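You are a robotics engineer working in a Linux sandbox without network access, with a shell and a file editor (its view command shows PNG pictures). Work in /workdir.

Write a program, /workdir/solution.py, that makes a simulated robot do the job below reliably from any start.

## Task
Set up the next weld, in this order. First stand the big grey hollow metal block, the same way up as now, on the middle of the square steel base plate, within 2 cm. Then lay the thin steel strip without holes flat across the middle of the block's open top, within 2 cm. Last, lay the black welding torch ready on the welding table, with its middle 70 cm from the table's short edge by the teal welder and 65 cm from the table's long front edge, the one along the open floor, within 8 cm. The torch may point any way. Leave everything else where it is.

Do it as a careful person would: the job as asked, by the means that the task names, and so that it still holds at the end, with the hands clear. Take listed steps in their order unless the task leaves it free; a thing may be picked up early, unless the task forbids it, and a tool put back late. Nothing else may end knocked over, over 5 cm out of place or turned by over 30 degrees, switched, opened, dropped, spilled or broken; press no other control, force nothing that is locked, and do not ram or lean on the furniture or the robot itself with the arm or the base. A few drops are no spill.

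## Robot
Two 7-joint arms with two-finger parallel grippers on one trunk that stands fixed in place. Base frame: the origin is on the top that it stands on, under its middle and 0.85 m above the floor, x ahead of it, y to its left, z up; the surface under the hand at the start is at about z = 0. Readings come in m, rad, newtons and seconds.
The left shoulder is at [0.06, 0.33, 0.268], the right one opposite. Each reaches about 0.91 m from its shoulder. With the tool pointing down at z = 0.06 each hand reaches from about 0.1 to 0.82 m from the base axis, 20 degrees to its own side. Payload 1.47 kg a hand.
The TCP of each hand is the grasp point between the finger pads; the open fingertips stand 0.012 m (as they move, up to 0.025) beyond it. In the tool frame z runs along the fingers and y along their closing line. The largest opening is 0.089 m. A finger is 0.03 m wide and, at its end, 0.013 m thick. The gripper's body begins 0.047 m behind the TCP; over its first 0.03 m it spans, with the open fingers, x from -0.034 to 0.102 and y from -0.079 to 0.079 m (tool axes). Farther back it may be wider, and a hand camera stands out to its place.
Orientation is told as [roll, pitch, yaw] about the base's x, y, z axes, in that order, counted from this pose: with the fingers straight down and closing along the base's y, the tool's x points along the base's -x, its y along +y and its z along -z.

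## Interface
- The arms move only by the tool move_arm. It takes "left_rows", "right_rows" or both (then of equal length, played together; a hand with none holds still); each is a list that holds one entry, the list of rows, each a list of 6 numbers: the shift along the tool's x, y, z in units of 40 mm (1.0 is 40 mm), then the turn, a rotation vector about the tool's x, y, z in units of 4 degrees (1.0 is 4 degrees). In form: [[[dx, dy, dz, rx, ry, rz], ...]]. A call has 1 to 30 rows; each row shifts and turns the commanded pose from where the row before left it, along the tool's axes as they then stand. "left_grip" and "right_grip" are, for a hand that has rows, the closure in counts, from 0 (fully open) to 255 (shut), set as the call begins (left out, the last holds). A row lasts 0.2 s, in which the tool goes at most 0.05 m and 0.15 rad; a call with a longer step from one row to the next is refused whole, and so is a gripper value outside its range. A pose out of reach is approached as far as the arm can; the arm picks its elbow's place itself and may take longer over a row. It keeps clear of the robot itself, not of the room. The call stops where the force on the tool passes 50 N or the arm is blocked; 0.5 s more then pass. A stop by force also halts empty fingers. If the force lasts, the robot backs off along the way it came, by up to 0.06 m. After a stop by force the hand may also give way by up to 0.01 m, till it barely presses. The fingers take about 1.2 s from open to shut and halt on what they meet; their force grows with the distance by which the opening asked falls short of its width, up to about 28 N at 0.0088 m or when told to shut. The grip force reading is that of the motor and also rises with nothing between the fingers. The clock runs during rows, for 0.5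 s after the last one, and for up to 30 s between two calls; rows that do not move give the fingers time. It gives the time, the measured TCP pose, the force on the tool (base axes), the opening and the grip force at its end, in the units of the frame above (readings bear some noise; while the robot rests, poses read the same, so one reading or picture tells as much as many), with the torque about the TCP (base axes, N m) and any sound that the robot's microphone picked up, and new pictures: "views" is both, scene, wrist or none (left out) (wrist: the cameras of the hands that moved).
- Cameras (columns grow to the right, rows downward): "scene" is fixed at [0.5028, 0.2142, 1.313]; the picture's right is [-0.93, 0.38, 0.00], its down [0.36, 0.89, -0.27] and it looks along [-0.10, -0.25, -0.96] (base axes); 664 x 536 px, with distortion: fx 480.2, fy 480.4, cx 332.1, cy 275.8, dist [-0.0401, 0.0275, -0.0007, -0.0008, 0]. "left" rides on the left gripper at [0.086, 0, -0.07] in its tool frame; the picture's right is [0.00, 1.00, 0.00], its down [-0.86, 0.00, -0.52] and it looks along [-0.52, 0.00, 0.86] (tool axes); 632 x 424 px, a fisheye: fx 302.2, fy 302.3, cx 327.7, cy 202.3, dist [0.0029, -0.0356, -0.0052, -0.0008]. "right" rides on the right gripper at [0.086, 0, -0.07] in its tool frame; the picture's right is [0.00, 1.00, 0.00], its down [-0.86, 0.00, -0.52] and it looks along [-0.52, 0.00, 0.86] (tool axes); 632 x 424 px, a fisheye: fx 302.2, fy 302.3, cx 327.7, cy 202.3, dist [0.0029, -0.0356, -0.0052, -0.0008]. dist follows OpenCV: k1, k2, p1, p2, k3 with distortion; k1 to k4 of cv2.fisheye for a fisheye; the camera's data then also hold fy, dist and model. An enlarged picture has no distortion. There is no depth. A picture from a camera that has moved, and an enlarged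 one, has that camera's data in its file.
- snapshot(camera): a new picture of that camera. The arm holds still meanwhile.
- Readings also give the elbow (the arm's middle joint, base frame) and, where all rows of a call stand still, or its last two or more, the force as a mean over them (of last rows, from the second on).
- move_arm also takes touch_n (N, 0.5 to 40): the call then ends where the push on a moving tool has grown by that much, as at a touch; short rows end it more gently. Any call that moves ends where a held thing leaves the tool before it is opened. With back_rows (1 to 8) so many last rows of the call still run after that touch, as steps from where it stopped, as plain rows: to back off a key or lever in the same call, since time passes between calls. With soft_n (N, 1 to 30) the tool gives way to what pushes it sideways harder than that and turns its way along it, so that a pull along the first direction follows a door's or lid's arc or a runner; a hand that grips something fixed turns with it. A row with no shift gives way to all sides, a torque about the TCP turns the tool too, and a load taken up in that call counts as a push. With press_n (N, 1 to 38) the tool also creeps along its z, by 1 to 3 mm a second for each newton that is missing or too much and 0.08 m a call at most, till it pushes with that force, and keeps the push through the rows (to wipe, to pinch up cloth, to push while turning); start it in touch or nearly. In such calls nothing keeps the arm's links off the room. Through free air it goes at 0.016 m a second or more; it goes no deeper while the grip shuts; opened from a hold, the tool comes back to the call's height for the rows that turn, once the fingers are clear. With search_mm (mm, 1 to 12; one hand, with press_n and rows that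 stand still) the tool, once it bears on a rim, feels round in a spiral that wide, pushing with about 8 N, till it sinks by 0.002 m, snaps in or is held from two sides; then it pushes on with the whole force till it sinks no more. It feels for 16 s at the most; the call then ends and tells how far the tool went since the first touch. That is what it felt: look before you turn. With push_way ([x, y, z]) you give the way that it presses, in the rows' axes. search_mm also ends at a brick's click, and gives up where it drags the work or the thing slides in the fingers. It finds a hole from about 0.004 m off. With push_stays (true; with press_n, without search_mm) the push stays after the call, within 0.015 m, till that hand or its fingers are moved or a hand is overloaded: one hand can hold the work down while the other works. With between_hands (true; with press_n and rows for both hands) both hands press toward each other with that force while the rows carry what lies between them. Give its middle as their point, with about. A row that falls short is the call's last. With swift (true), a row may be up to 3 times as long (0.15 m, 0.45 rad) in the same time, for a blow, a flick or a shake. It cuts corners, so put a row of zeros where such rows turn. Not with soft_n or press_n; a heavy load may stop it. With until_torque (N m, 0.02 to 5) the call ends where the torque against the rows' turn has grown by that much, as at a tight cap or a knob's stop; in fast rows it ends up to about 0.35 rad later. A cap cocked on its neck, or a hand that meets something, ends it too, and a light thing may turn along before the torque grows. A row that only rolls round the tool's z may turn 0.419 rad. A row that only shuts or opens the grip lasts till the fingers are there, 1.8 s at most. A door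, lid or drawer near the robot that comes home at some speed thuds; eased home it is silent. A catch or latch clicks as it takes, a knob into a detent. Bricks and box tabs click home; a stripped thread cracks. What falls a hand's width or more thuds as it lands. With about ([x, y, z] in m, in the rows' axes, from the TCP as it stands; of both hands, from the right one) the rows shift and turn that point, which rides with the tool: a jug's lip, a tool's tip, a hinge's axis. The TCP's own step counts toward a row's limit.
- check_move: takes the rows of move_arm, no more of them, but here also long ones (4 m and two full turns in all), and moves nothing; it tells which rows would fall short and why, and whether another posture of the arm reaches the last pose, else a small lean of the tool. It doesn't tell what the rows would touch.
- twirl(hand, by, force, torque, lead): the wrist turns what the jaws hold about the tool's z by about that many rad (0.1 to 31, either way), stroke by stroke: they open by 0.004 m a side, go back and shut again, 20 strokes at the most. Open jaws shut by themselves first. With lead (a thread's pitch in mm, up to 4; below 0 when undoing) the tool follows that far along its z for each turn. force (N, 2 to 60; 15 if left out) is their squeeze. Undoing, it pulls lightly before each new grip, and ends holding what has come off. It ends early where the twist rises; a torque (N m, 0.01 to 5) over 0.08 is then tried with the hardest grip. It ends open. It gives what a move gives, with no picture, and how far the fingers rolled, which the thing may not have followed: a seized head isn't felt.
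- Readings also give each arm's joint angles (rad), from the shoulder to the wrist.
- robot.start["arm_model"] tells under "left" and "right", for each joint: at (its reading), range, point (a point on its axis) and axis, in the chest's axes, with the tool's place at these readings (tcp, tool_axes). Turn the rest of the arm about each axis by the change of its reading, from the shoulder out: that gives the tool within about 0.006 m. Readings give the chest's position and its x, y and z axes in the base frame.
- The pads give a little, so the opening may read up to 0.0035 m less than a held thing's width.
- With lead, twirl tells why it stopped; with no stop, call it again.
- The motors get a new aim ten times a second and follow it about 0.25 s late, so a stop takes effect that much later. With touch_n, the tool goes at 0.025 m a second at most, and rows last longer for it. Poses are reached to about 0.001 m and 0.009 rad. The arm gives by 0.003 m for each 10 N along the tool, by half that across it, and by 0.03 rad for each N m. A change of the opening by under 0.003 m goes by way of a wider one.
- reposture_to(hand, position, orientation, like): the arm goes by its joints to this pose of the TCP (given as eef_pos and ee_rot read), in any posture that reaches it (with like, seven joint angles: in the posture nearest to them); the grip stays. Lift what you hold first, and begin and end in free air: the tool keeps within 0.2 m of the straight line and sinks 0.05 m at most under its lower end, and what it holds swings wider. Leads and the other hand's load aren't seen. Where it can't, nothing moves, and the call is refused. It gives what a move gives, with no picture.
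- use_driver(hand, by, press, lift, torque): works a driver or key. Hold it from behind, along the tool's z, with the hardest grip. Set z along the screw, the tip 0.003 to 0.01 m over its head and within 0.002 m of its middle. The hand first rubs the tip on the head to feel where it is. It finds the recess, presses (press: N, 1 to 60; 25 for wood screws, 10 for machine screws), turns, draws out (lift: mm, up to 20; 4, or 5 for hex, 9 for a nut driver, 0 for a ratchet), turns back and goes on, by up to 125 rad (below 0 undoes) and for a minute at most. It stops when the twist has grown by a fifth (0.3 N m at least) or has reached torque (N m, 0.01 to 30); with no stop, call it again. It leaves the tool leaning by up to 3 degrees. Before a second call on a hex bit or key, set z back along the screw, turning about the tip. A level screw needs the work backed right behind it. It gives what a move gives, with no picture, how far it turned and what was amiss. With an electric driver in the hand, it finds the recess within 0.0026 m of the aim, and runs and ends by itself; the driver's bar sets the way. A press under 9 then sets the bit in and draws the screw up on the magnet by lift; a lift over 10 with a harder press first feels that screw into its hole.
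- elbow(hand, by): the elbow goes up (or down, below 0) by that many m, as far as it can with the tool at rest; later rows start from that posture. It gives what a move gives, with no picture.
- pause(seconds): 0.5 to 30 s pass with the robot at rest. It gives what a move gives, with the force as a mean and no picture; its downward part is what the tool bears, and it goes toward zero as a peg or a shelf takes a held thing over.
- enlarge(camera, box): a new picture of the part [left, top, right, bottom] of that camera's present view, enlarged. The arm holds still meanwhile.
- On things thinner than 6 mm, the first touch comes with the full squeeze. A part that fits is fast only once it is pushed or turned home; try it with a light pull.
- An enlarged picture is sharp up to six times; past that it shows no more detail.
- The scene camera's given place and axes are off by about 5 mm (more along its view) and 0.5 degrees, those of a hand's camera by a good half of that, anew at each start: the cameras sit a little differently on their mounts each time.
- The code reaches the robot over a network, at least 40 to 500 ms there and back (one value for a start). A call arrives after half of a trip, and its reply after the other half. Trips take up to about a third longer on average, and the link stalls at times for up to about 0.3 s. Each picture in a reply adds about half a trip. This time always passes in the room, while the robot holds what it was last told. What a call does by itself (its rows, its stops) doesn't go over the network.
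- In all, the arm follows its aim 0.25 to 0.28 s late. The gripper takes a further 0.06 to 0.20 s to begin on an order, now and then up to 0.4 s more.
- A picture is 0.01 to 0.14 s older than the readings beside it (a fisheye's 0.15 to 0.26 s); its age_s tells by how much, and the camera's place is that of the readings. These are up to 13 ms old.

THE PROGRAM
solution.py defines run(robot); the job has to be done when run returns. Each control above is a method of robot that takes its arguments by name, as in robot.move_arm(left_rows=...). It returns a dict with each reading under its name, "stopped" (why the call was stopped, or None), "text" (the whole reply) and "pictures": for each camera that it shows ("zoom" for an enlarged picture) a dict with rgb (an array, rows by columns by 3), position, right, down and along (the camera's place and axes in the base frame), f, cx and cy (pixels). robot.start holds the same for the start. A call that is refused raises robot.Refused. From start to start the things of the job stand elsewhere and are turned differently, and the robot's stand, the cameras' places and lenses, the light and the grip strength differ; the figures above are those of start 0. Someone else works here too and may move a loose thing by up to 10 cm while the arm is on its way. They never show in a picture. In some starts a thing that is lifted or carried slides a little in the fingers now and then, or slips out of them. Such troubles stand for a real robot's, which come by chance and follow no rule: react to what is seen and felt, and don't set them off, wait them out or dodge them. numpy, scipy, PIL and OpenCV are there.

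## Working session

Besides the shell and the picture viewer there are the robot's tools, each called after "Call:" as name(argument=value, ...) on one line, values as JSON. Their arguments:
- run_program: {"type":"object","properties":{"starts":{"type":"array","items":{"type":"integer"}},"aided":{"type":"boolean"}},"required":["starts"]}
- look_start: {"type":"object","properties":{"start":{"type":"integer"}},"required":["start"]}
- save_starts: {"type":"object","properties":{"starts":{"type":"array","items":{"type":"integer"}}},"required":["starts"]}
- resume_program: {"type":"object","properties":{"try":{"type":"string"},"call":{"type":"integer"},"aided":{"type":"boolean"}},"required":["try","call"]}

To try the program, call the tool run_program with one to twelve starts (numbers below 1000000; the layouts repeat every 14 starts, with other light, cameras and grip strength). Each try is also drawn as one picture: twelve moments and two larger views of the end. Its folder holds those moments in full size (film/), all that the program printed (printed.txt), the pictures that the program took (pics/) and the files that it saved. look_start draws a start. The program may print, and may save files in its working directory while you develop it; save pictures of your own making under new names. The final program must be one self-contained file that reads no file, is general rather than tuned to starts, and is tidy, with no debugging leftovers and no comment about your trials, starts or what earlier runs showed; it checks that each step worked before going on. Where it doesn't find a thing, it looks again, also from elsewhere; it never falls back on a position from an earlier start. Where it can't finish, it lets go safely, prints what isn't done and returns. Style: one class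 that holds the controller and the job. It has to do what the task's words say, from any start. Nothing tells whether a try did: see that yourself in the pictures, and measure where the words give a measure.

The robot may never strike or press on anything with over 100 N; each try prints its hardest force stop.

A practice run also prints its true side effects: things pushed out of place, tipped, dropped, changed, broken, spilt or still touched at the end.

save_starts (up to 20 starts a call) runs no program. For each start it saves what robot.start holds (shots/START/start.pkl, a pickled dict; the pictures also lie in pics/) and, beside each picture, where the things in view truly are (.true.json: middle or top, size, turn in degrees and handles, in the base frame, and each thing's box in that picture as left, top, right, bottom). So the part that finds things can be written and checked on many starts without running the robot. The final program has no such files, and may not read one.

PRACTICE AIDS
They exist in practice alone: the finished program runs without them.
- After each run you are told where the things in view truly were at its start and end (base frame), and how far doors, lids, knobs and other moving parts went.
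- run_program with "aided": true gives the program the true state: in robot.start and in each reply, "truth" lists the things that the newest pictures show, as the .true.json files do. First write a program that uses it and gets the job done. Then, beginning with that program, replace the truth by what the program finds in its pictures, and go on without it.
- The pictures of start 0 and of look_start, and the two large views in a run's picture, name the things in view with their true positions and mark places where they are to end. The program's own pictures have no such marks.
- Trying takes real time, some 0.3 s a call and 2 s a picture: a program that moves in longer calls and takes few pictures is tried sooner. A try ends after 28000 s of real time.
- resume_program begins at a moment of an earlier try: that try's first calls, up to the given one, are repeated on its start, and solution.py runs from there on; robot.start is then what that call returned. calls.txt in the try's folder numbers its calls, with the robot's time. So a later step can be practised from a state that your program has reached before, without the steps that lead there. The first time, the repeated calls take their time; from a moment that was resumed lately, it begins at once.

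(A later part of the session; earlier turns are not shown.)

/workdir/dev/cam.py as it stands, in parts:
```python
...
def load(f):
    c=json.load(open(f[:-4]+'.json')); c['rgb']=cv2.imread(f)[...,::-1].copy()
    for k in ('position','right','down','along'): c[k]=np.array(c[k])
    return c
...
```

View /workdir/v/m.png

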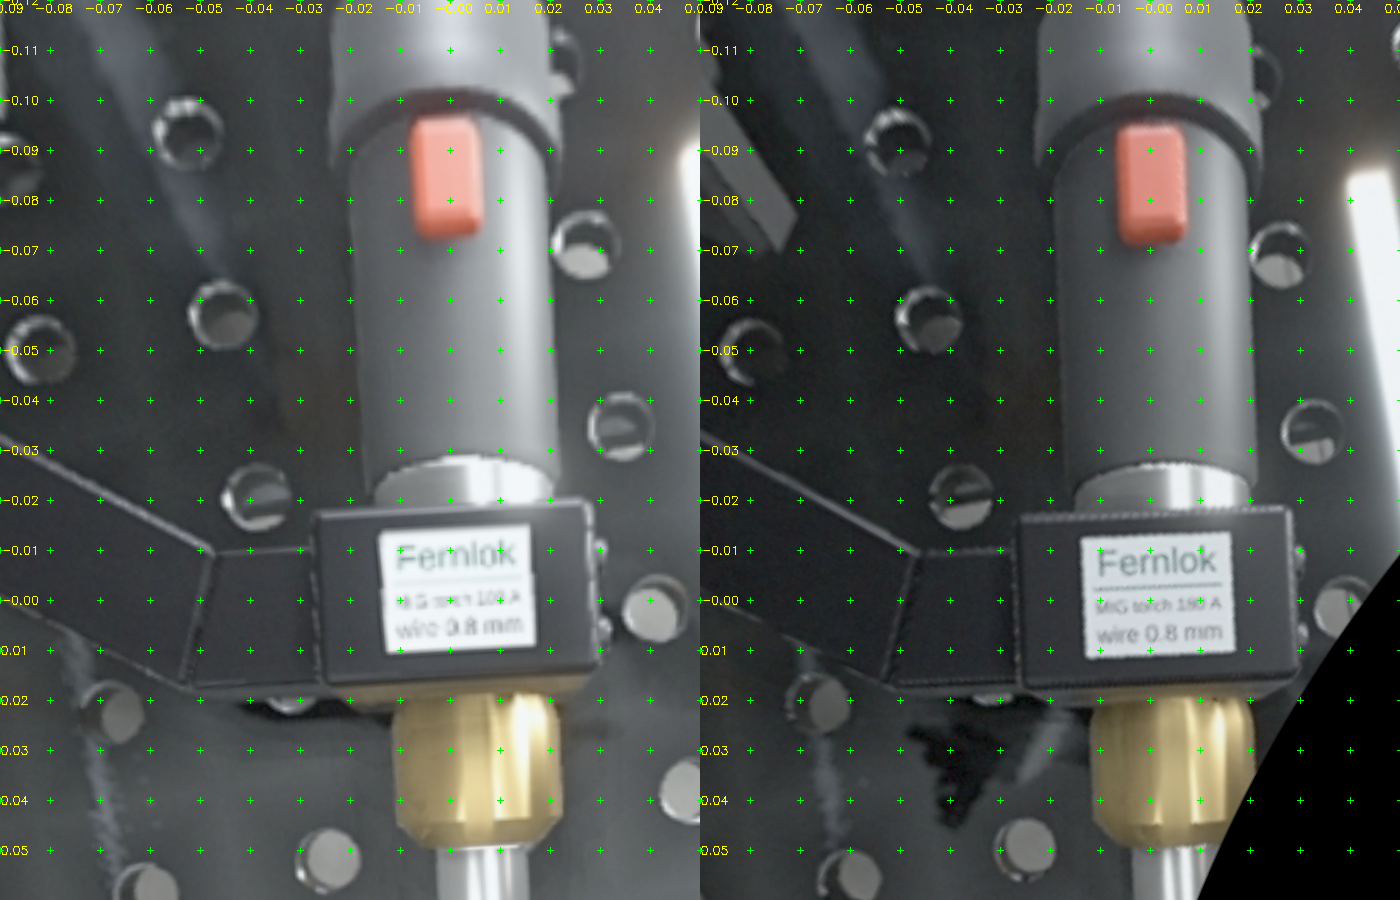

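```bash
cd /workdir; ls; ls dev runs v | head -100; cat dev/vis.py
```

```text
dev
pics
runs
shots
solution.py
start0
v
dev:
a.py
base.py
cam.py
mont.py
t1.py
vis.py

runs:
002_start0
003_start0
004_start0
005_start0
006_start10
006_start11
006_start4
007_start10

v:
m.png
m2.png
sc0.png
sc1.png
sc2.png
sc3.png
from collections import namedtuple

import cv2
import numpy as np
from scipy import ndimage
from scipy.optimize import least_squares
from scipy.spatial.transform import Rotation

UP = np.array([0.0, 0.0, 1.0])

# A shape is a set of rectangles in a thing's top face: (x, y, half x, half y, sign), where sign is
# +1 if the inside is the brighter side. Turning a thing by `period` leaves its look unchanged.
Shape = namedtuple("Shape", "name rectangles top period")
BLOCK = Shape("block", [(0, 0, 0.040, 0.040, 1), (0, 0, 0.035, 0.035, -1)], 0.0965, np.pi / 2)
STRIP = Shape("strip", [(0, 0, 0.060, 0.025, 1)], 0.006, np.pi)
PLATE = Shape("base plate", [(0, 0, 0.079, 0.079, 1)], 0.008, np.pi / 2)
TORCH = Shape("torch", [(0, 0, 0.013, 0.0165, 1), (-0.087, 0, 0.0105, 0.0072, 1)], 0.054, 2 * np.pi)

Fit = namedtuple("Fit", "pose support")


def turn_z(angle):
    return Rotation.from_rotvec([0, 0, angle]).as_matrix()


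def axes_of(pose):
    return Rotation.from_euler("ZYX", pose[3:]).as_matrix()


def remount(picture, mount):
    """The picture with its camera shifted and turned by `mount`, in the camera's own axes."""
    axes = picture["axes"]
    return dict(picture, position=picture["position"] + axes.T @ mount[:3],
                axes=Rotation.from_rotvec(mount[3:]).as_matrix() @ axes)


def project(picture, points):
    """Pixels of points in the base frame; far outside the picture for points out of sight."""
    x, y, z = np.moveaxis((points - picture["position"]) @ picture["axes"].T, -1, 0)
    if picture["model"] == "fisheye":
        radius = np.hypot(x, y) + 1e-12
        angle = np.arctan2(radius, z)
        scale = angle * np.polyval([*picture["dist"][::-1], 1], angle ** 2) / radius
        x, y, seen = x * scale, y * scale, angle < 1.1
    else:
        k1, k2, p1, p2, k3 = picture["dist"]
        x, y = x / np.maximum(z, 1e-3), y / np.maximum(z, 1e-3)
        r2 = x * x + y * y
        scale, seen = np.polyval([k3, k2, k1, 1], r2), (z > 0) & (r2 < 2)
        x, y = (x * scale + 2 * p1 * x * y + p2 * (r2 + 2 * x * x),
                y * scale + 2 * p2 * x * y + p1 * (r2 + 2 * y * y))
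    pixels = np.stack([picture["f"] * x + picture["cx"], picture["fy"] * y + picture["cy"]], -1)
    return np.where(seen[..., None], pixels, -1000.0)


def sample(image, pixels):
    pixels = pixels.astype(np.float32)
    return cv2.remap(image, pixels[..., 0], pixels[..., 1], cv2.INTER_LINEAR)


def prepare(raw, opening=None):
    """Adds to a picture its axes, its grey values and a mask of what the hand does not hide."""
    picture = dict(raw, position=np.array(raw["position"], float),
                   axes=np.array([raw["right"], raw["down"], raw["along"]], float))
    picture["grey"] = cv2.GaussianBlur(raw["rgb"].astype(np.float32).mean(2), (0, 0), 0.7)
    clear = np.ones(picture["grey"].shape, np.float32)
    if opening is not None:
        camera = dict(picture, position=np.array([0.086, 0, -0.07]),
                      axes=np.array([[0, 1, 0], [-0.856, 0, -0.517], [-0.517, 0, 0.856]]))
        for side in (-1, 1):
            corners = [(x, side * (opening / 2 + y), z) for x in (-0.019, 0.019)
                       for y, z in ((-0.004, fingertip(opening) + 0.004), (0.017, fingertip(opening) + 0.004),
                                    (-0.012, -0.06), (0.04, -0.04))]
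            outline = cv2.convexHull(project(camera, np.array(corners)).astype(np.int32))
            cv2.fillConvexPoly(clear, outline, 0)
        clear[int(project(camera, np.array([0.034, 0, -0.04]))[1]):] = 0
    picture["clear"] = clear
    return picture


def fingertip(opening):
    """How far the fingertips stand beyond the TCP."""
    return float(np.interp(opening, [0.033, 0.047, 0.054, 0.065, 0.0745, 0.089],
                           [0.0248, 0.0234, 0.0224, 0.0200, 0.0174, 0.0124]))


def level_grid(area, height, step):
    """Points of the level rectangle area = (x0, x1, y0, y1), as rows along x and columns along y."""
    x, y = np.meshgrid(np.arange(area[0], area[1], step), np.arange(area[2], area[3], step), indexing="ij")
    return np.stack([x, y, np.full_like(x, height)], -1)


def around(point, radius):
    return point[0] - radius, point[0] + radius, point[1] - radius, point[1] + radius


def outline(shape):
    """Points along a shape's edges and the directions from their bright to their dark side."""
    points, normals = [], []
    for x, y, half_x, half_y, sign in shape.rectangles:
        for normal in np.array([(1, 0, 0), (-1, 0, 0), (0, 1, 0), (0, -1, 0)], float):
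            tangent, half = np.cross(UP, normal), np.array([half_x, half_y, 0])
            for share in np.linspace(-0.8, 0.8, 15):
                points.append((x, y, 0) + half * (normal + share * tangent))
                normals.append(sign * normal)
    return np.array(points), np.array(normals)


def trace_edges(picture, shape, pose, reach):
    """Looks within `reach` pixels of each outline point for its edge.

    Gives the points, the pixels found, the edges' normals in the picture, and which were found."""
    points, normals = outline(shape)
    axes = axes_of(pose)
    pixels, across, along = (project(picture, pose[:3] + p @ axes.T) for p in (
        points, points + 1e-3 * normals, points + 1e-3 * np.cross(UP, normals)))
    normal = (along - pixels)[:, ::-1] * (1, -1)
    normal *= np.sign(np.sum(normal * (across - pixels), 1))[:, None]
    normal /= np.linalg.norm(normal, axis=1)[:, None] + 1e-9
    offsets = np.arange(-reach - 1, reach + 1.01, 0.25)
    line = pixels[:, None] + offsets[:, None] * normal[:, None]
    tangent = normal[:, None, ::-1] * (1, -1)
    grey = np.mean([sample(picture["grey"], line + k * tangent) for k in (-1, 0, 1)], 0)
    drop = grey[:, :-8] - grey[:, 8:]
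    contrast = drop / (grey[:, :-8] + grey[:, 8:] + 30)
    offsets = offsets[4:-4]
    peak = (drop == ndimage.maximum_filter1d(drop, 5, axis=1)) & (contrast > 0.02)
    peak[:, [0, -1]] = False
    merit = np.where(peak, np.minimum(contrast, 0.15) * (1 - 0.5 * (offsets / reach) ** 2), 0)
    found = (merit.max(1) > 0) & (sample(picture["clear"], pixels[None])[0] > 0.99)
    return points, pixels + offsets[merit.argmax(1)][:, None] * normal, normal, found


def misfit(picture, pose, edges):
    """Distances in pixels between traced edges and where the pose puts them."""
    points, pixels, normals, found = edges
    expected = project(picture, pose[:3] + points[found] @ axes_of(pose).T)
    return np.sum((expected - pixels[found]) * normals[found], 1)


def fit_shape(picture, shape, pose, level=True, reach=0.008):
    """Draws a pose onto the shape's edges; if `level`, its height and tilt stay as given."""
    pose = np.array(pose, float)
    free = [0, 1, 3] if level else [0, 1, 2, 3, 4, 5]
    stiffness = np.array([10, 10, 60, 1, 6, 6])[free]
    pixels = max(3.0, reach * picture["f"] / np.linalg.norm(pose[:3] - picture["position"]))
    for span in (pixels, max(3.0, pixels / 2), 3.0):
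        edges = trace_edges(picture, shape, pose, span)

        def errors(change):
            moved = pose.copy()
            moved[free] += change
            return np.concatenate([misfit(picture, moved, edges), stiffness * change])

        pose[free] += least_squares(errors, np.zeros(len(free)), loss="cauchy", f_scale=span / 4,
                                    x_scale=1 / stiffness, max_nfev=15).x
    edges = trace_edges(picture, shape, pose, 3.0)
    return Fit(pose, np.sum(np.abs(misfit(picture, pose, edges)) < 1.3) / len(edges[0]))


def roughness(picture, shape, pose):
    """The share of a rectangle's inside that holds edges, as of holes or pins."""
    _, _, half_x, half_y, _ = shape.rectangles[0]
    grid = level_grid((0.006 - half_x, half_x - 0.006, 0.006 - half_y, half_y - 0.006), 0, 0.002)
    grey = np.log(sample(picture["grey"], project(picture, pose[:3] + grid @ axes_of(pose).T)) + 20)
    return np.mean(np.hypot(*np.gradient(grey)) > 0.05)


def rectangle_guesses(picture, shape, area, height, count=4):
    """The level poses within `area` at which the picture best shows the shape's four sides."""
    step = 0.002
    _, _, half_x, half_y, _ = shape.rectangles[0]
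    margin = np.hypot(half_x, half_y)
    grid = level_grid(np.add(area, [-margin, margin, -margin, margin]), height, step)
    pixels = project(picture, grid)
    clear = cv2.erode(sample(picture["clear"], pixels), np.ones((5, 5))) > 0.99
    slopes = np.array(np.gradient(cv2.GaussianBlur(np.log(sample(picture["grey"], pixels) + 20), (0, 0), 0.8)))
    strength = np.hypot(*slopes) * clear
    layers = np.dstack([*(slopes * clear / (strength + 0.05)), np.minimum(strength / 0.1, 1)]).astype(np.float32)
    size = int(np.hypot(*strength.shape))
    best, best_yaw = np.full(strength.shape, -1.0, np.float32), np.zeros(strength.shape)
    for yaw in np.arange(0, shape.period, np.radians(4)):
        turn = turn_z(yaw)[:2, :2]
        warp = np.c_[turn.T, np.array(strength.shape[::-1]) / 2 - turn.T @ (size / 2, size / 2)]
        turned = cv2.warpAffine(layers, warp, (size, size), flags=cv2.INTER_LINEAR | cv2.WARP_INVERSE_MAP)
        sides = []
        for axis in (0, 1):
            slope = turned[..., :2] @ turn[:, axis].astype(np.float32)
            for _, _, *halves, sign in shape.rectangles:
                along = ndimage.uniform_filter1d(slope, int(1.8 * halves[1 - axis] / step) | 1, axis=1 - axis)
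                shift = round(halves[axis] / step)
                sides += [ndimage.maximum_filter1d(np.roll(way * sign * along, way * shift, axis), 2, axis)
                          for way in (-1, 1)]
        score = 0.75 * np.mean(sides, 0) + 0.25 * np.min(sides, 0)
        if len(shape.rectangles) == 1:
            inside = [int((2 * half - 0.014) / step) | 1 for half in (half_y, half_x)]
            score -= cv2.blur(turned[..., 2], inside)
        score = cv2.warpAffine(score, warp, strength.shape[::-1])
        best_yaw[score > best] = yaw
        best = np.maximum(best, score)
    peaks = np.argwhere((best == ndimage.maximum_filter(best, 9)) & (best > 0.1))
    peaks = sorted(map(tuple, peaks), key=lambda peak: -best[peak])[:count]
    return [np.array([*grid[peak], best_yaw[peak], 0, 0, best[peak]]) for peak in peaks]
```

```bash
cd /workdir; cat dev/base.py; cat dev/cam.py; cat dev/mont.py; cat dev/t1.py; cat solution.py
```

```text
import numpy as np, cv2, pickle, time
from scipy.spatial.transform import Rotation as Rot
np.set_printoptions(precision=4,suppress=True,linewidth=200)
R0=np.diag([-1.,1,-1])
def ori(yaw=0,pitch=0,roll=0): return Rot.from_euler('xyz',[roll,pitch,yaw]).as_matrix()@R0
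class B:
    def __init__(s,robot):
        s.r=robot; s.s=dict(robot.start); s.n=0
    def pose(s,h):
        return np.array(s.s[h+'_eef_pos']),Rot.from_euler('xyz',s.s[h+'_ee_rot']).as_matrix()@R0
    def rows(s,h,p1,R1,step=0.04,turn=0.12,n=None):
        p0,Ra=s.pose(h); p1=np.array(p1,float)
        rv=Rot.from_matrix(Ra.T@R1).as_rotvec()
        n=n or max(1,int(np.ceil(max(np.linalg.norm(p1-p0)/step,np.linalg.norm(rv)/turn))))
        out=[]
        for i in range(n):
            R=Ra@Rot.from_rotvec(rv*i/n).as_matrix()
            out.append([*(R.T@(p1-p0)/n/0.04),*(np.degrees(rv)/n/4)])
        return [[float(v) for v in r] for r in out]
    def go(s,h,p,R,step=0.04,grip=None,views=None,still=0,**kw):
        rows=s.rows(h,p,R,step)+[[0.]*6]*still
        while rows:
            a={h+'_rows':[rows[:30]]}; rows=rows[30:]
            if grip is not None: a[h+'_grip']=grip
            if views and not rows: a['views']=views
            r=s.r.move_arm(**a,**kw); s.s.update(r)
            if r['stopped']: break
        s.log(h,p); return r
    def log(s,h,p=None):
        r=s.s
        print(f"t={r['t']:.1f}",h,'want',None if p is None else np.array(p),'at',r[h+'_eef_pos'],r[h+'_ee_rot'],'F',r[h+'_contact_force'],'T',r[h+'_torque'],'w',r[h+'_gripper_width'],r[h+'_grasp_force'],'q',r[h+'_joint angles'],r['stopped'])
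    def save(s,name,r):
        pickle.dump({'r':r,'state':{k:v for k,v in s.s.items() if k!='pictures'}},open(name+'.pkl','wb'))
    def truth(s,name):
        for t in s.s['truth']['things'] if isinstance(s.s['truth'],dict) else s.s['truth']:
            if t['name']==name: return t
import numpy as np, cv2, json, pickle
def load(f):
    c=json.load(open(f[:-4]+'.json')); c['rgb']=cv2.imread(f)[...,::-1].copy()
    for k in ('position','right','down','along'): c[k]=np.array(c[k])
    return c
def project(c,P):
    d=P-c['position']; x=d@c['right']; y=d@c['down']; z=d@c['along']
    m=c.get('model')
    if m=='fisheye':
        r=np.hypot(x,y)+1e-12; th=np.arctan2(r,z); k=c['dist']; t2=th*th
        s=th*(1+t2*(k[0]+t2*(k[1]+t2*(k[2]+t2*k[3]))))/r
        x,y=x*s,y*s; ok=th<1.15
    else:
        ok=z>1e-3; z=np.maximum(z,1e-3); x,y=x/z,y/z
        if m=='radial':
            k1,k2,p1,p2,k3=c['dist']; r2=x*x+y*y; s=1+r2*(k1+r2*(k2+r2*k3)); ok&=r2<2
            x,y=x*s+2*p1*x*y+p2*(r2+2*x*x),y*s+p1*(r2+2*y*y)+2*p2*x*y
    u=c['f']*x+c['cx']; v=c.get('fy',c['f'])*y+c['cy']
    return np.where(ok,u,-9),np.where(ok,v,-9)
def ortho(c,x0,x1,y0,y1,z,res):
    X,Y=np.meshgrid(np.arange(x0,x1,res),np.arange(y0,y1,res),indexing='ij')
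    u,v=project(c,np.stack([X,Y,X*0+z],-1))
    return cv2.remap(c['rgb'],u.astype('f'),v.astype('f'),cv2.INTER_CUBIC)
def grid(im,x0,y0,res,step=0.05):
    im=im[...,::-1].copy()
    for x in np.arange(np.ceil(x0/step)*step,x0+im.shape[0]*res,step):
        r=int(round((x-x0)/res)); cv2.putText(im,f'{x:.2f}',(0,r+4),0,.4,(0,255,255),1)
        for y in np.arange(np.ceil(y0/step)*step,y0+im.shape[1]*res,step):
            cc=int(round((y-y0)/res)); cv2.drawMarker(im,(cc,r),(0,255,0),0,6)
    for y in np.arange(np.ceil(y0/step)*step,y0+im.shape[1]*res,step):
        cv2.putText(im,f'{y:.2f}',(int((y-y0)/res)-15,12),0,.4,(0,255,255),1)
    return im
import sys,cv2,numpy as np
def mont(ims,out,cols=2,gamma=1):
    h=max(i.shape[0] for i in ims); w=max(i.shape[1] for i in ims)
    rows=(len(ims)+cols-1)//cols
    M=np.zeros((rows*h,cols*w,3),np.uint8)
    for k,i in enumerate(ims):
        if i.ndim==2: i=cv2.cvtColor(i,cv2.COLOR_GRAY2BGR)
        M[k//cols*h:k//cols*h+i.shape[0],k%cols*w:k%cols*w+i.shape[1]]=i
    if gamma!=1: M=(255*(M/255.)**gamma).astype(np.uint8)
    cv2.imwrite(out,M)
if __name__=='__main__':
    ims=[]
    for f in sys.argv[4:]:
        im=cv2.imread(f); cv2.putText(im,f[-30:],(3,14),0,.5,(0,255,255),1); ims.append(im)
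    mont(ims,sys.argv[1],int(sys.argv[2]),float(sys.argv[3]))
import sys,json,time
from vis import *
from cam import load
np.set_printoptions(precision=3,suppress=True,linewidth=200)
N={'hollow metal block':BLOCK,'steel test strip':STRIP,'steel base plate':PLATE}
for s in list(range(14))+list(range(100,106)):
  for c in ('scene','left'):
    f=f'../shots/{s}/pics/000_{c}.png'
    pic=prepare(load(f),None if c=='scene' else 0.089)
    T={t['name']:t for t in json.load(open(f[:-4]+'.true.json'))['things']}
    for n,sh in N.items():
        if n not in T: continue
        t0=time.time()
        g=rectangle_guesses(pic,sh,(0.1,0.75,-0.2,0.6),sh.top)
        t1=time.time()
        out=[]
        for p in g:
            fit=fit_shape(pic,sh,p[:6]); e=(fit.pose[:2]-T[n]['centre'][:2])*1000
            ok=np.hypot(*e)<35
            out.append(f"{'*' if ok else ' '}{p[6]:.2f}/{fit.support:.2f}/{roughness(pic,sh,fit.pose):.2f}"+(f"({e[0]:.0f},{e[1]:.0f})" if ok else ''))
        print(s,c,sh.name,f'{t1-t0:.1f}+{time.time()-t1:.1f}s',*out)
import numpy as np, cv2, pickle, time
from scipy.spatial.transform import Rotation as Rot
np.set_printoptions(precision=4,suppress=True,linewidth=200)
R0=np.diag([-1.,1,-1])
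def ori(yaw=0,pitch=0,roll=0): return Rot.from_euler('xyz',[roll,pitch,yaw]).as_matrix()@R0
class B:
    def __init__(s,robot):
        s.r=robot; s.s=dict(robot.start); s.n=0
    def pose(s,h):
        return np.array(s.s[h+'_eef_pos']),Rot.from_euler('xyz',s.s[h+'_ee_rot']).as_matrix()@R0
    def rows(s,h,p1,R1,step=0.04,turn=0.12,n=None):
        p0,Ra=s.pose(h); p1=np.array(p1,float)
        rv=Rot.from_matrix(Ra.T@R1).as_rotvec()
        n=n or max(1,int(np.ceil(max(np.linalg.norm(p1-p0)/step,np.linalg.norm(rv)/turn))))
        out=[]
        for i in range(n):
            R=Ra@Rot.from_rotvec(rv*i/n).as_matrix()
            out.append([*(R.T@(p1-p0)/n/0.04),*(np.degrees(rv)/n/4)])
        return [[float(v) for v in r] for r in out]
    def go(s,h,p,R,step=0.04,grip=None,views=None,still=0,**kw):
        rows=s.rows(h,p,R,step)+[[0.]*6]*still
        while rows:
            a={h+'_rows':[rows[:30]]}; rows=rows[30:]
            if grip is not None: a[h+'_grip']=grip
            if views and not rows: a['views']=views
            r=s.r.move_arm(**a,**kw); s.s.update(r)
            if r['stopped']: break
        s.log(h,p); return r
    def log(s,h,p=None):
        r=s.s
        print(f"t={r['t']:.1f}",h,'want',None if p is None else np.array(p),'at',r[h+'_eef_pos'],r[h+'_ee_rot'],'F',r[h+'_contact_force'],'T',r[h+'_torque'],'w',r[h+'_gripper_width'],r[h+'_grasp_force'],'q',r[h+'_joint angles'],r['stopped'])
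    def save(s,name,r):
        pickle.dump({'r':r,'state':{k:v for k,v in s.s.items() if k!='pictures'}},open(name+'.pkl','wb'))
    def truth(s,name):
        for t in s.s['truth']['things'] if isinstance(s.s['truth'],dict) else s.s['truth']:
            if t['name']==name: return t
def run(robot):
    b=B(robot); Z=[[0.]*6]
    def grip(h,g,n=1,views=None):
        a={h+'_rows':[Z*n],h+'_grip':g}
        if views: a['views']=views
        r=robot.move_arm(**a); b.s.update(r); b.log(h); return r
    def tr(n='steel test strip'): print('   truth',b.truth(n))
    h='left'
    b.go('right',[0.35,-0.45,0.3],ori(-1.57))
    b.go('left',[0.36,0.3,0.2],ori(1.57),views='both',still=2); tr()
    c=np.array(b.truth('steel test strip')['centre']); c[2]=0.006
    d=c-[0.06,0.33,0.006]; hd=np.arctan2(d[1],d[0]); d/=np.linalg.norm(d)
    def tilted(t): return Rot.from_rotvec(np.cross([0,0,1],d)*np.radians(t)).as_matrix()@ori(hd+np.pi/2)
    for t in (5,10,15,20,25,30):
        R=tilted(t); p=c+d*0.01-R[:,2]*0.025
        rows=b.rows(h,p+[0,0,0.08],R,n=3)+[[float(v) for v in R.T@[0,0,-1]]+[0,0,0]]*2
        print(t,robot.check_move(left_rows=[rows])['text'])
    R=tilted(22); p=c+d*0.003-R[:,2]*0.025
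    b.go(h,p+[0,0,0.08],R,grip=255,still=3,views='both')
    b.go(h,p+[0,0,0.02],R,step=0.02)
    b.go(h,p-[0,0,0.01],R,step=0.002,touch_n=4,views='both'); tr()
    p,_=b.pose(h)
    r=b.go(h,p+d*0.13,R,step=0.008,press_n=10,push_way=[float(v) for v in R.T@[0,0,-1]],views='both'); print(r['text']); tr()
    p,_=b.pose(h)
    b.go(h,p+[0,0,0.15],ori(np.pi/2),views='both',still=2); tr()
```

View /workdir/start0/pics/000_scene.png

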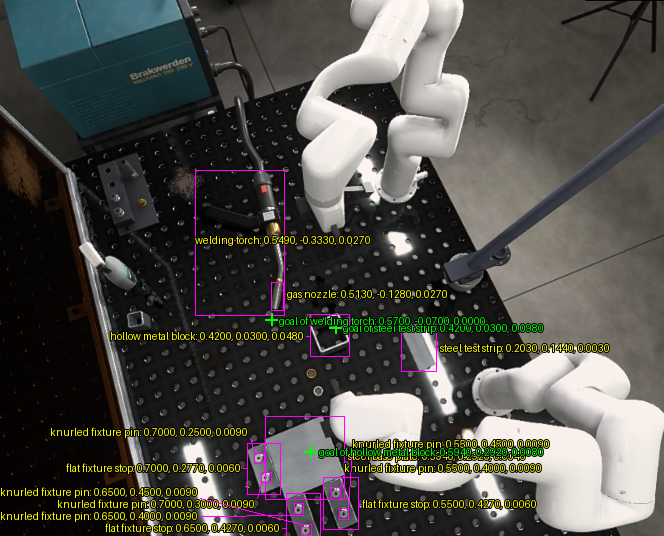

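```bash
cd /workdir; ls runs/*/pics | head -150; cat shots/0/pics/000_scene.true.json; cat runs/005_start0/calls.txt | cut -c1-200
```

```text
runs/002_start0/pics:
000_left.json
000_left.png
000_right.json
000_right.png
000_scene.json
000_scene.png
001_zoom.json
001_zoom.png
002_zoom.json
002_zoom.png
003_zoom.json
003_zoom.png
004_right.json
004_right.png
005_right.json
005_right.png
007_left.json
007_left.png
007_scene.json
007_scene.png
008_zoom.json
008_zoom.png
009_left.json
009_left.png
010_left.json
010_left.png
012_scene.json
012_scene.png

runs/003_start0/pics:
000_left.json
000_left.png
000_right.json
000_right.png
000_scene.json
000_scene.png
034_left.json
034_left.png
037_left.json
037_left.png
038_left.json
038_left.png
038_scene.json
038_scene.png
039_left.json
039_left.png
039_scene.json
039_scene.png
044_left.json
044_left.png
044_scene.json
044_scene.png
045_left.json
045_left.png
045_scene.json
045_scene.png
050_left.json
050_left.png
051_left.json
051_left.png
051_scene.json
051_scene.png
052_left.json
052_left.png
052_scene.json
052_scene.png
057_left.json
057_left.png
057_scene.json
057_scene.png
061_right.json
061_right.png
061_scene.json
061_scene.png
064_right.json
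064_right.png
066_right.json
066_right.png
066_scene.json
066_scene.png
067_right.json
067_right.png
067_scene.json
067_scene.png
068_right.json
068_right.png
068_scene.json
068_scene.png
072_right.json
072_right.png
072_scene.json
072_scene.png

runs/004_start0/pics:
000_left.json
000_left.png
000_right.json
000_right.png
000_scene.json
000_scene.png
002_right.json
002_right.png
002_scene.json
002_scene.png
005_right.json
005_right.png
007_right.json
007_right.png
008_right.json
008_right.png
008_scene.json
008_scene.png
009_right.json
009_right.png
010_right.json
010_right.png
010_scene.json
010_scene.png
014_right.json
014_right.png
014_scene.json
014_scene.png
015_right.json
015_right.png
015_scene.json
015_scene.png
018_right.json
018_right.png
020_right.json
020_right.png
021_right.json
021_right.png
021_scene.json
021_scene.png
022_right.json
022_right.png
023_right.json
023_right.png
023_scene.json
023_scene.png
027_right.json
027_right.png
027_scene.json
027_scene.png
028_right.json
028_right.png
028_scene.json
028_scene.png
031_right.json
{"time_s": 0.0, "things": [{"name": "hollow metal block", "centre": [0.42, 0.03, 0.048], "size": [0.08, 0.08, 0.096], "yaw": -90.0, "tilt": 0, "foot_top_z": [0.0, 0.097], "box": [310, 314, 349, 356]}, {"name": "base plate top", "top": [0.594, 0.292, 0.008], "size": [0.14, 0.14], "yaw": -90.0}, {"name": "steel test strip", "centre": [0.203, 0.144, 0.003], "size": [0.12, 0.05, 0.006], "yaw": -90.0, "tilt": 0, "foot_top_z": [0.0, 0.006], "box": [401, 324, 436, 371]}, {"name": "welding torch", "centre": [0.549, -0.333, 0.027], "size": [0.289, 0.054, 0.422], "yaw": -30.0, "tilt": 90, "foot_top_z": [0.0, 0.054], "box": [195, 170, 284, 315]}, {"name": "welding table tool side", "top": [0.57, -0.39, 0.0], "size": [0.72, 0.74], "yaw":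 -90.0}, {"name": "steel base plate", "centre": [0.594, 0.292, 0.004], "size": [0.157, 0.16, 0.008], "yaw": -90.0, "tilt": 0, "foot_top_z": [0.0, 0.008], "box": [265, 416, 344, 499]}, {"name": "knurled fixture pin", "centre": [0.55, 0.4, 0.009], "size": [0.023, 0.023, 0.048], "yaw": -19.0, "tilt": 0, "foot_top_z": [-0.015, 0.033], "box": [331, 487, 340, 499]}, {"name": "flat fixture stop", "centre": [0.55, 0.427, 0.006], "size": [0.112, 0.05, 0.012], "yaw": -90.0, "tilt": 0, "foot_top_z": [0.0, 0.012], "box": [323, 477, 358, 529]}, {"name": "knurled fixture pin", "centre": [0.55, 0.45, 0.009], "size": [0.023, 0.023, 0.048], "yaw": -90.0, "tilt": 0, "foot_top_z": [-0.015, 0.033], "box": [339, 508, 348, 519]}, {"name": "knurled fixture pin", "centre": [0.7, 0.25, 0.009], "size": [0.023, 0.023, 0.048], "yaw": 55.0, "tilt": 0, "foot_top_z": [-0.015, 0.033], "box": [254, 453, 264, 463]}, {"name": "knurled fixture pin", "centre": [0.7, 0.3, 0.009], "size": [0.023, 0.023, 0.048], "yaw": -16.0, "tilt": 0, "foot_top_z": [-0.015, 0.033], "box": [261, 472, 271, 482]}, {"name": "knurled fixture pin", "centre": [0.65, 0.4, 0.009], "size": [0.023, 0.023, 0.048], "yaw": 18.0, "tilt": 0, "foot_top_z": [-0.015, 0.033], "box": [294, 503, 303, 515]}, {"name": "flat fixture stop", "centre": [0.7, 0.277, 0.006], "size": [0.112, 0.05, 0.012], "yaw": -90.0, "tilt": 0, "foot_top_z": [0.0, 0.012], "box": [247, 443, 280, 494]}, {"name": "gas nozzle", "centre": [0.513, -0.128, 0.027], "size": [0.022, 0.022, 0.074], "yaw": -30.0, "tilt": 90, "foot_top_z": [0.016, 0.038], "box": [271, 282, 283, 310]}, {"name": "flat fixture stop", "centre": [0.65, 0.427, 0.006], "size": [0.112, 0.05, 0.012], "yaw": -90.0, "tilt": 0, "foot_top_z": [0.0, 0.012], "box": [286, 493, 320, 546]}, {"name": "knurled fixture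 pin", "centre": [0.65, 0.45, 0.009], "size": [0.023, 0.023, 0.048], "yaw": -53.0, "tilt": 0, "foot_top_z": [-0.015, 0.033], "box": [301, 524, 311, 535]}]}1 4.0 s move_arm
2 7.5 s move_arm
3 7.8 s check_move
4 8.0 s check_move
5 8.2 s check_move
6 8.5 s check_move
7 8.7 s check_move
8 8.9 s check_move
9 9.2 s check_move
10 9.4 s check_move
11 9.6 s check_move
12 9.9 s check_move
13 10.1 s check_move
14 10.3 s check_move
15 10.5 s check_move
16 10.8 s check_move
17 11.0 s check_move
18 14.4 s move_arm
19 17.9 s move_arm
20 18.1 s check_move
21 18.4 s check_move
22 18.6 s check_move
23 18.8 s check_move
24 19.1 s check_move
25 19.3 s check_move
26 19.6 s check_move
27 19.8 s check_move
28 20.0 s check_move
29 20.2 s check_move
30 20.4 s check_move
31 20.7 s check_move
32 20.9 s check_move
33 21.1 s check_move
34 21.4 s check_move
35 24.9 s move_arm
36 28.5 s move_arm
37 31.6 s move_arm
38 31.8 s check_move
39 32.0 s check_move
40 32.2 s check_move
41 32.5 s check_move
42 32.7 s check_move
43 33.0 s check_move
44 33.2 s check_move
45 33.4 s check_move
46 33.6 s check_move
47 33.9 s check_move
48 34.1 s check_move
49 34.3 s check_move
50 34.5 s check_move
51 34.8 s check_move
52 35.0 s check_move
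```

```bash
cd /workdir; python - <<'E'
import json,glob
for s in list(range(14))+[100,101,102,114,115]:
    T={}
    for c in ('scene','left','right'):
        for t in json.load(open(f'shots/{s}/pics/000_{c}.true.json'))['things']:
            T.setdefault(t['name'],t)
    import pickle
    st=pickle.load(open(f'shots/{s}/start.pkl','rb'))
    f=lambda n,k='centre': (T[n][k][:2],T[n]['yaw']) if n in T else None
    print(s,'blk',f('hollow metal block'),'str',f('steel test strip'),'pl',f('steel base plate'),'tor',f('welding torch'),'noz',f('gas nozzle'),'tab',f('welding table tool side','top'),st['left_eef_pos'],st['right_eef_pos'], st['left_ee_rot'])
print(set(T))
E
```

```text
0 blk ([0.42, 0.03], -90.0) str ([0.203, 0.144], -90.0) pl ([0.594, 0.292], -90.0) tor ([0.549, -0.333], -30.0) noz ([0.513, -0.128], -30.0) tab ([0.57, -0.39], -90.0) [0.4642, 0.2404, 0.239] [0.3515, -0.1726, 0.3248] [0.0, 0.0, 0.0]
1 blk ([0.37, 0.08], -90.0) str ([0.29, 0.35], -90.0) pl ([0.544, 0.342], -90.0) tor ([0.499, -0.283], -30.0) noz ([0.463, -0.078], -30.0) tab ([0.52, -0.34], -90.0) [0.4135, 0.2856, 0.2837] [0.4866, -0.0913, 0.3213] [0.0, 0.0, 0.0]
2 blk ([0.42, 0.03], -90.0) str ([0.215, 0.105], -90.0) pl ([0.594, 0.292], -90.0) tor ([0.549, -0.333], -30.0) noz ([0.513, -0.128], -30.0) tab ([0.57, -0.39], -90.0) [0.3566, 0.1616, 0.3285] [0.4279, -0.1763, 0.2604] [0.0, 0.0, 0.0]
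3 blk ([0.37, 0.08], -90.0) str ([0.26, 0.078], -90.0) pl ([0.544, 0.342], -90.0) tor ([0.499, -0.283], -30.0) noz ([0.463, -0.078], -30.0) tab ([0.52, -0.34], -90.0) [0.4175, 0.1992, 0.2783] [0.4355, -0.1568, 0.2666] [0.0, 0.0, 0.0]
4 blk ([0.37, 0.08], -90.0) str ([0.206, 0.219], -90.0) pl ([0.544, 0.342], -90.0) tor ([0.499, -0.283], -30.0) noz ([0.463, -0.078], -30.0) tab ([0.52, -0.34], -90.0) [0.4064, 0.2219, 0.3308] [0.3706, -0.1263, 0.3144] [0.0, 0.0, 0.0]
5 blk ([0.37, 0.03], -90.0) str ([0.175, 0.139], -90.0) pl ([0.544, 0.292], -90.0) tor ([0.499, -0.333], -30.0) noz ([0.463, -0.128], -30.0) tab ([0.52, -0.39], -90.0) [0.4141, 0.2066, 0.2572] [0.4263, -0.1804, 0.297] [0.0, 0.0, 0.0]
6 blk ([0.37, 0.13], -90.0) str ([0.288, 0.371], -90.0) pl ([0.544, 0.392], -90.0) tor ([0.499, -0.233], -30.0) noz ([0.463, -0.028], -30.0) tab ([0.52, -0.29], -90.0) [0.3463, 0.3073, 0.3402] [0.3904, -0.0322, 0.2819] [0.0, 0.0, 0.0]
7 blk ([0.42, 0.13], -90.0) str ([0.323, 0.451], -90.0) pl ([0.594, 0.392], -90.0) tor ([0.549, -0.233], -30.0) noz ([0.513, -0.028], -30.0) tab ([0.57, -0.29], -90.0) [0.377, 0.2685, 0.3117] [0.3868, -0.0622, 0.3169] [0.0, 0.0, 0.0]
8 blk ([0.37, 0.03], -90.0) str ([0.178, 0.027], -90.0) pl ([0.544, 0.292], -90.0) tor ([0.499, -0.333], -30.0) noz ([0.463, -0.128], -30.0) tab ([0.52, -0.39], -90.0) [0.3622, 0.1486, 0.3216] [0.4339, -0.1611, 0.2986] [0.0, 0.0, 0.0]
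9 blk ([0.37, 0.13], -90.0) str ([0.2, 0.084], -90.0) pl ([0.544, 0.392], -90.0) tor ([0.499, -0.233], -30.0) noz ([0.463, -0.028], -30.0) tab ([0.52, -0.29], -90.0) [0.3661, 0.2832, 0.3406] [0.444, -0.131, 0.2758] [0.0, 0.0, 0.0]
10 blk ([0.37, 0.08], -90.0) str ([0.199, 0.331], -90.0) pl ([0.544, 0.342], -90.0) tor ([0.499, -0.283], -30.0) noz ([0.463, -0.078], -30.0) tab ([0.52, -0.34], -90.0) [0.402, 0.2293, 0.2909] [0.4517, -0.1013, 0.2386] [0.0, 0.0, 0.0]
11 blk ([0.37, 0.08], -90.0) str ([0.224, 0.355], -90.0) pl ([0.544, 0.342], -90.0) tor ([0.499, -0.283], -30.0) noz ([0.463, -0.078], -30.0) tab ([0.52, -0.34], -90.0) [0.3904, 0.2488, 0.2841] [0.3759, -0.1101, 0.3202] [0.0, 0.0, 0.0]
12 blk ([0.37, 0.08], -90.0) str ([0.259, 0.272], -90.0) pl ([0.544, 0.342], -90.0) tor ([0.499, -0.283], -30.0) noz ([0.463, -0.078], -30.0) tab ([0.52, -0.34], -90.0) [0.3738, 0.2733, 0.3046] [0.4493, -0.1108, 0.2783] [0.0, 0.0, 0.0]
13 blk ([0.37, 0.08], -90.0) str ([0.256, 0.252], -90.0) pl ([0.544, 0.342], -90.0) tor ([0.499, -0.283], -30.0) noz ([0.463, -0.078], -30.0) tab ([0.52, -0.34], -90.0) [0.433, 0.2711, 0.3142] [0.4386, -0.1476, 0.2836] [0.0, 0.0, 0.0]
100 blk ([0.42, 0.03], -90.0) str ([0.215, 0.105], -90.0) pl ([0.594, 0.292], -90.0) tor ([0.549, -0.333], -30.0) noz ([0.513, -0.128], -30.0) tab ([0.57, -0.39], -90.0) [0.3695, 0.1299, 0.3342] [0.4309, -0.1692, 0.2739] [0.0, 0.0, 0.0]
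101 blk ([0.37, 0.08], -90.0) str ([0.26, 0.078], -90.0) pl ([0.544, 0.342], -90.0) tor ([0.499, -0.283], -30.0) noz ([0.463, -0.078], -30.0) tab ([0.52, -0.34], -90.0) [0.3489, 0.1777, 0.3382] [0.4278, -0.1767, 0.2359] [0.0, 0.0, 0.0]
102 blk ([0.37, 0.08], -90.0) str ([0.206, 0.219], -90.0) pl ([0.544, 0.342], -90.0) tor ([0.499, -0.283], -30.0) noz ([0.463, -0.078], -30.0) tab ([0.52, -0.34], -90.0) [0.3758, 0.2697, 0.3015] [0.3715, -0.1242, 0.3339] [0.0, 0.0, 0.0]
114 blk ([0.42, 0.03], -90.0) str ([0.215, 0.105], -90.0) pl ([0.594, 0.292], -90.0) tor ([0.549, -0.333], -30.0) noz ([0.513, -0.128], -30.0) tab ([0.57, -0.39], -90.0) [0.4105, 0.2139, 0.3063] [0.3689, -0.1315, 0.3076] [0.0, 0.0, 0.0]
115 blk ([0.37, 0.08], -90.0) str ([0.26, 0.078], -90.0) pl ([0.544, 0.342], -90.0) tor ([0.499, -0.283], -30.0) noz ([0.463, -0.078], -30.0) tab ([0.52, -0.34], -90.0) [0.4082, 0.218, 0.2935] [0.4246, -0.1838, 0.2404] [0.0, 0.0, 0.0]
{'base plate top', 'welding table tool side', 'hollow metal block', 'welding torch', 'torch trigger', 'steel base plate', 'knurled fixture pin', 'gas nozzle', 'flat fixture stop', 'anti-spatter spray bottle trigger', 'steel test strip'}
```

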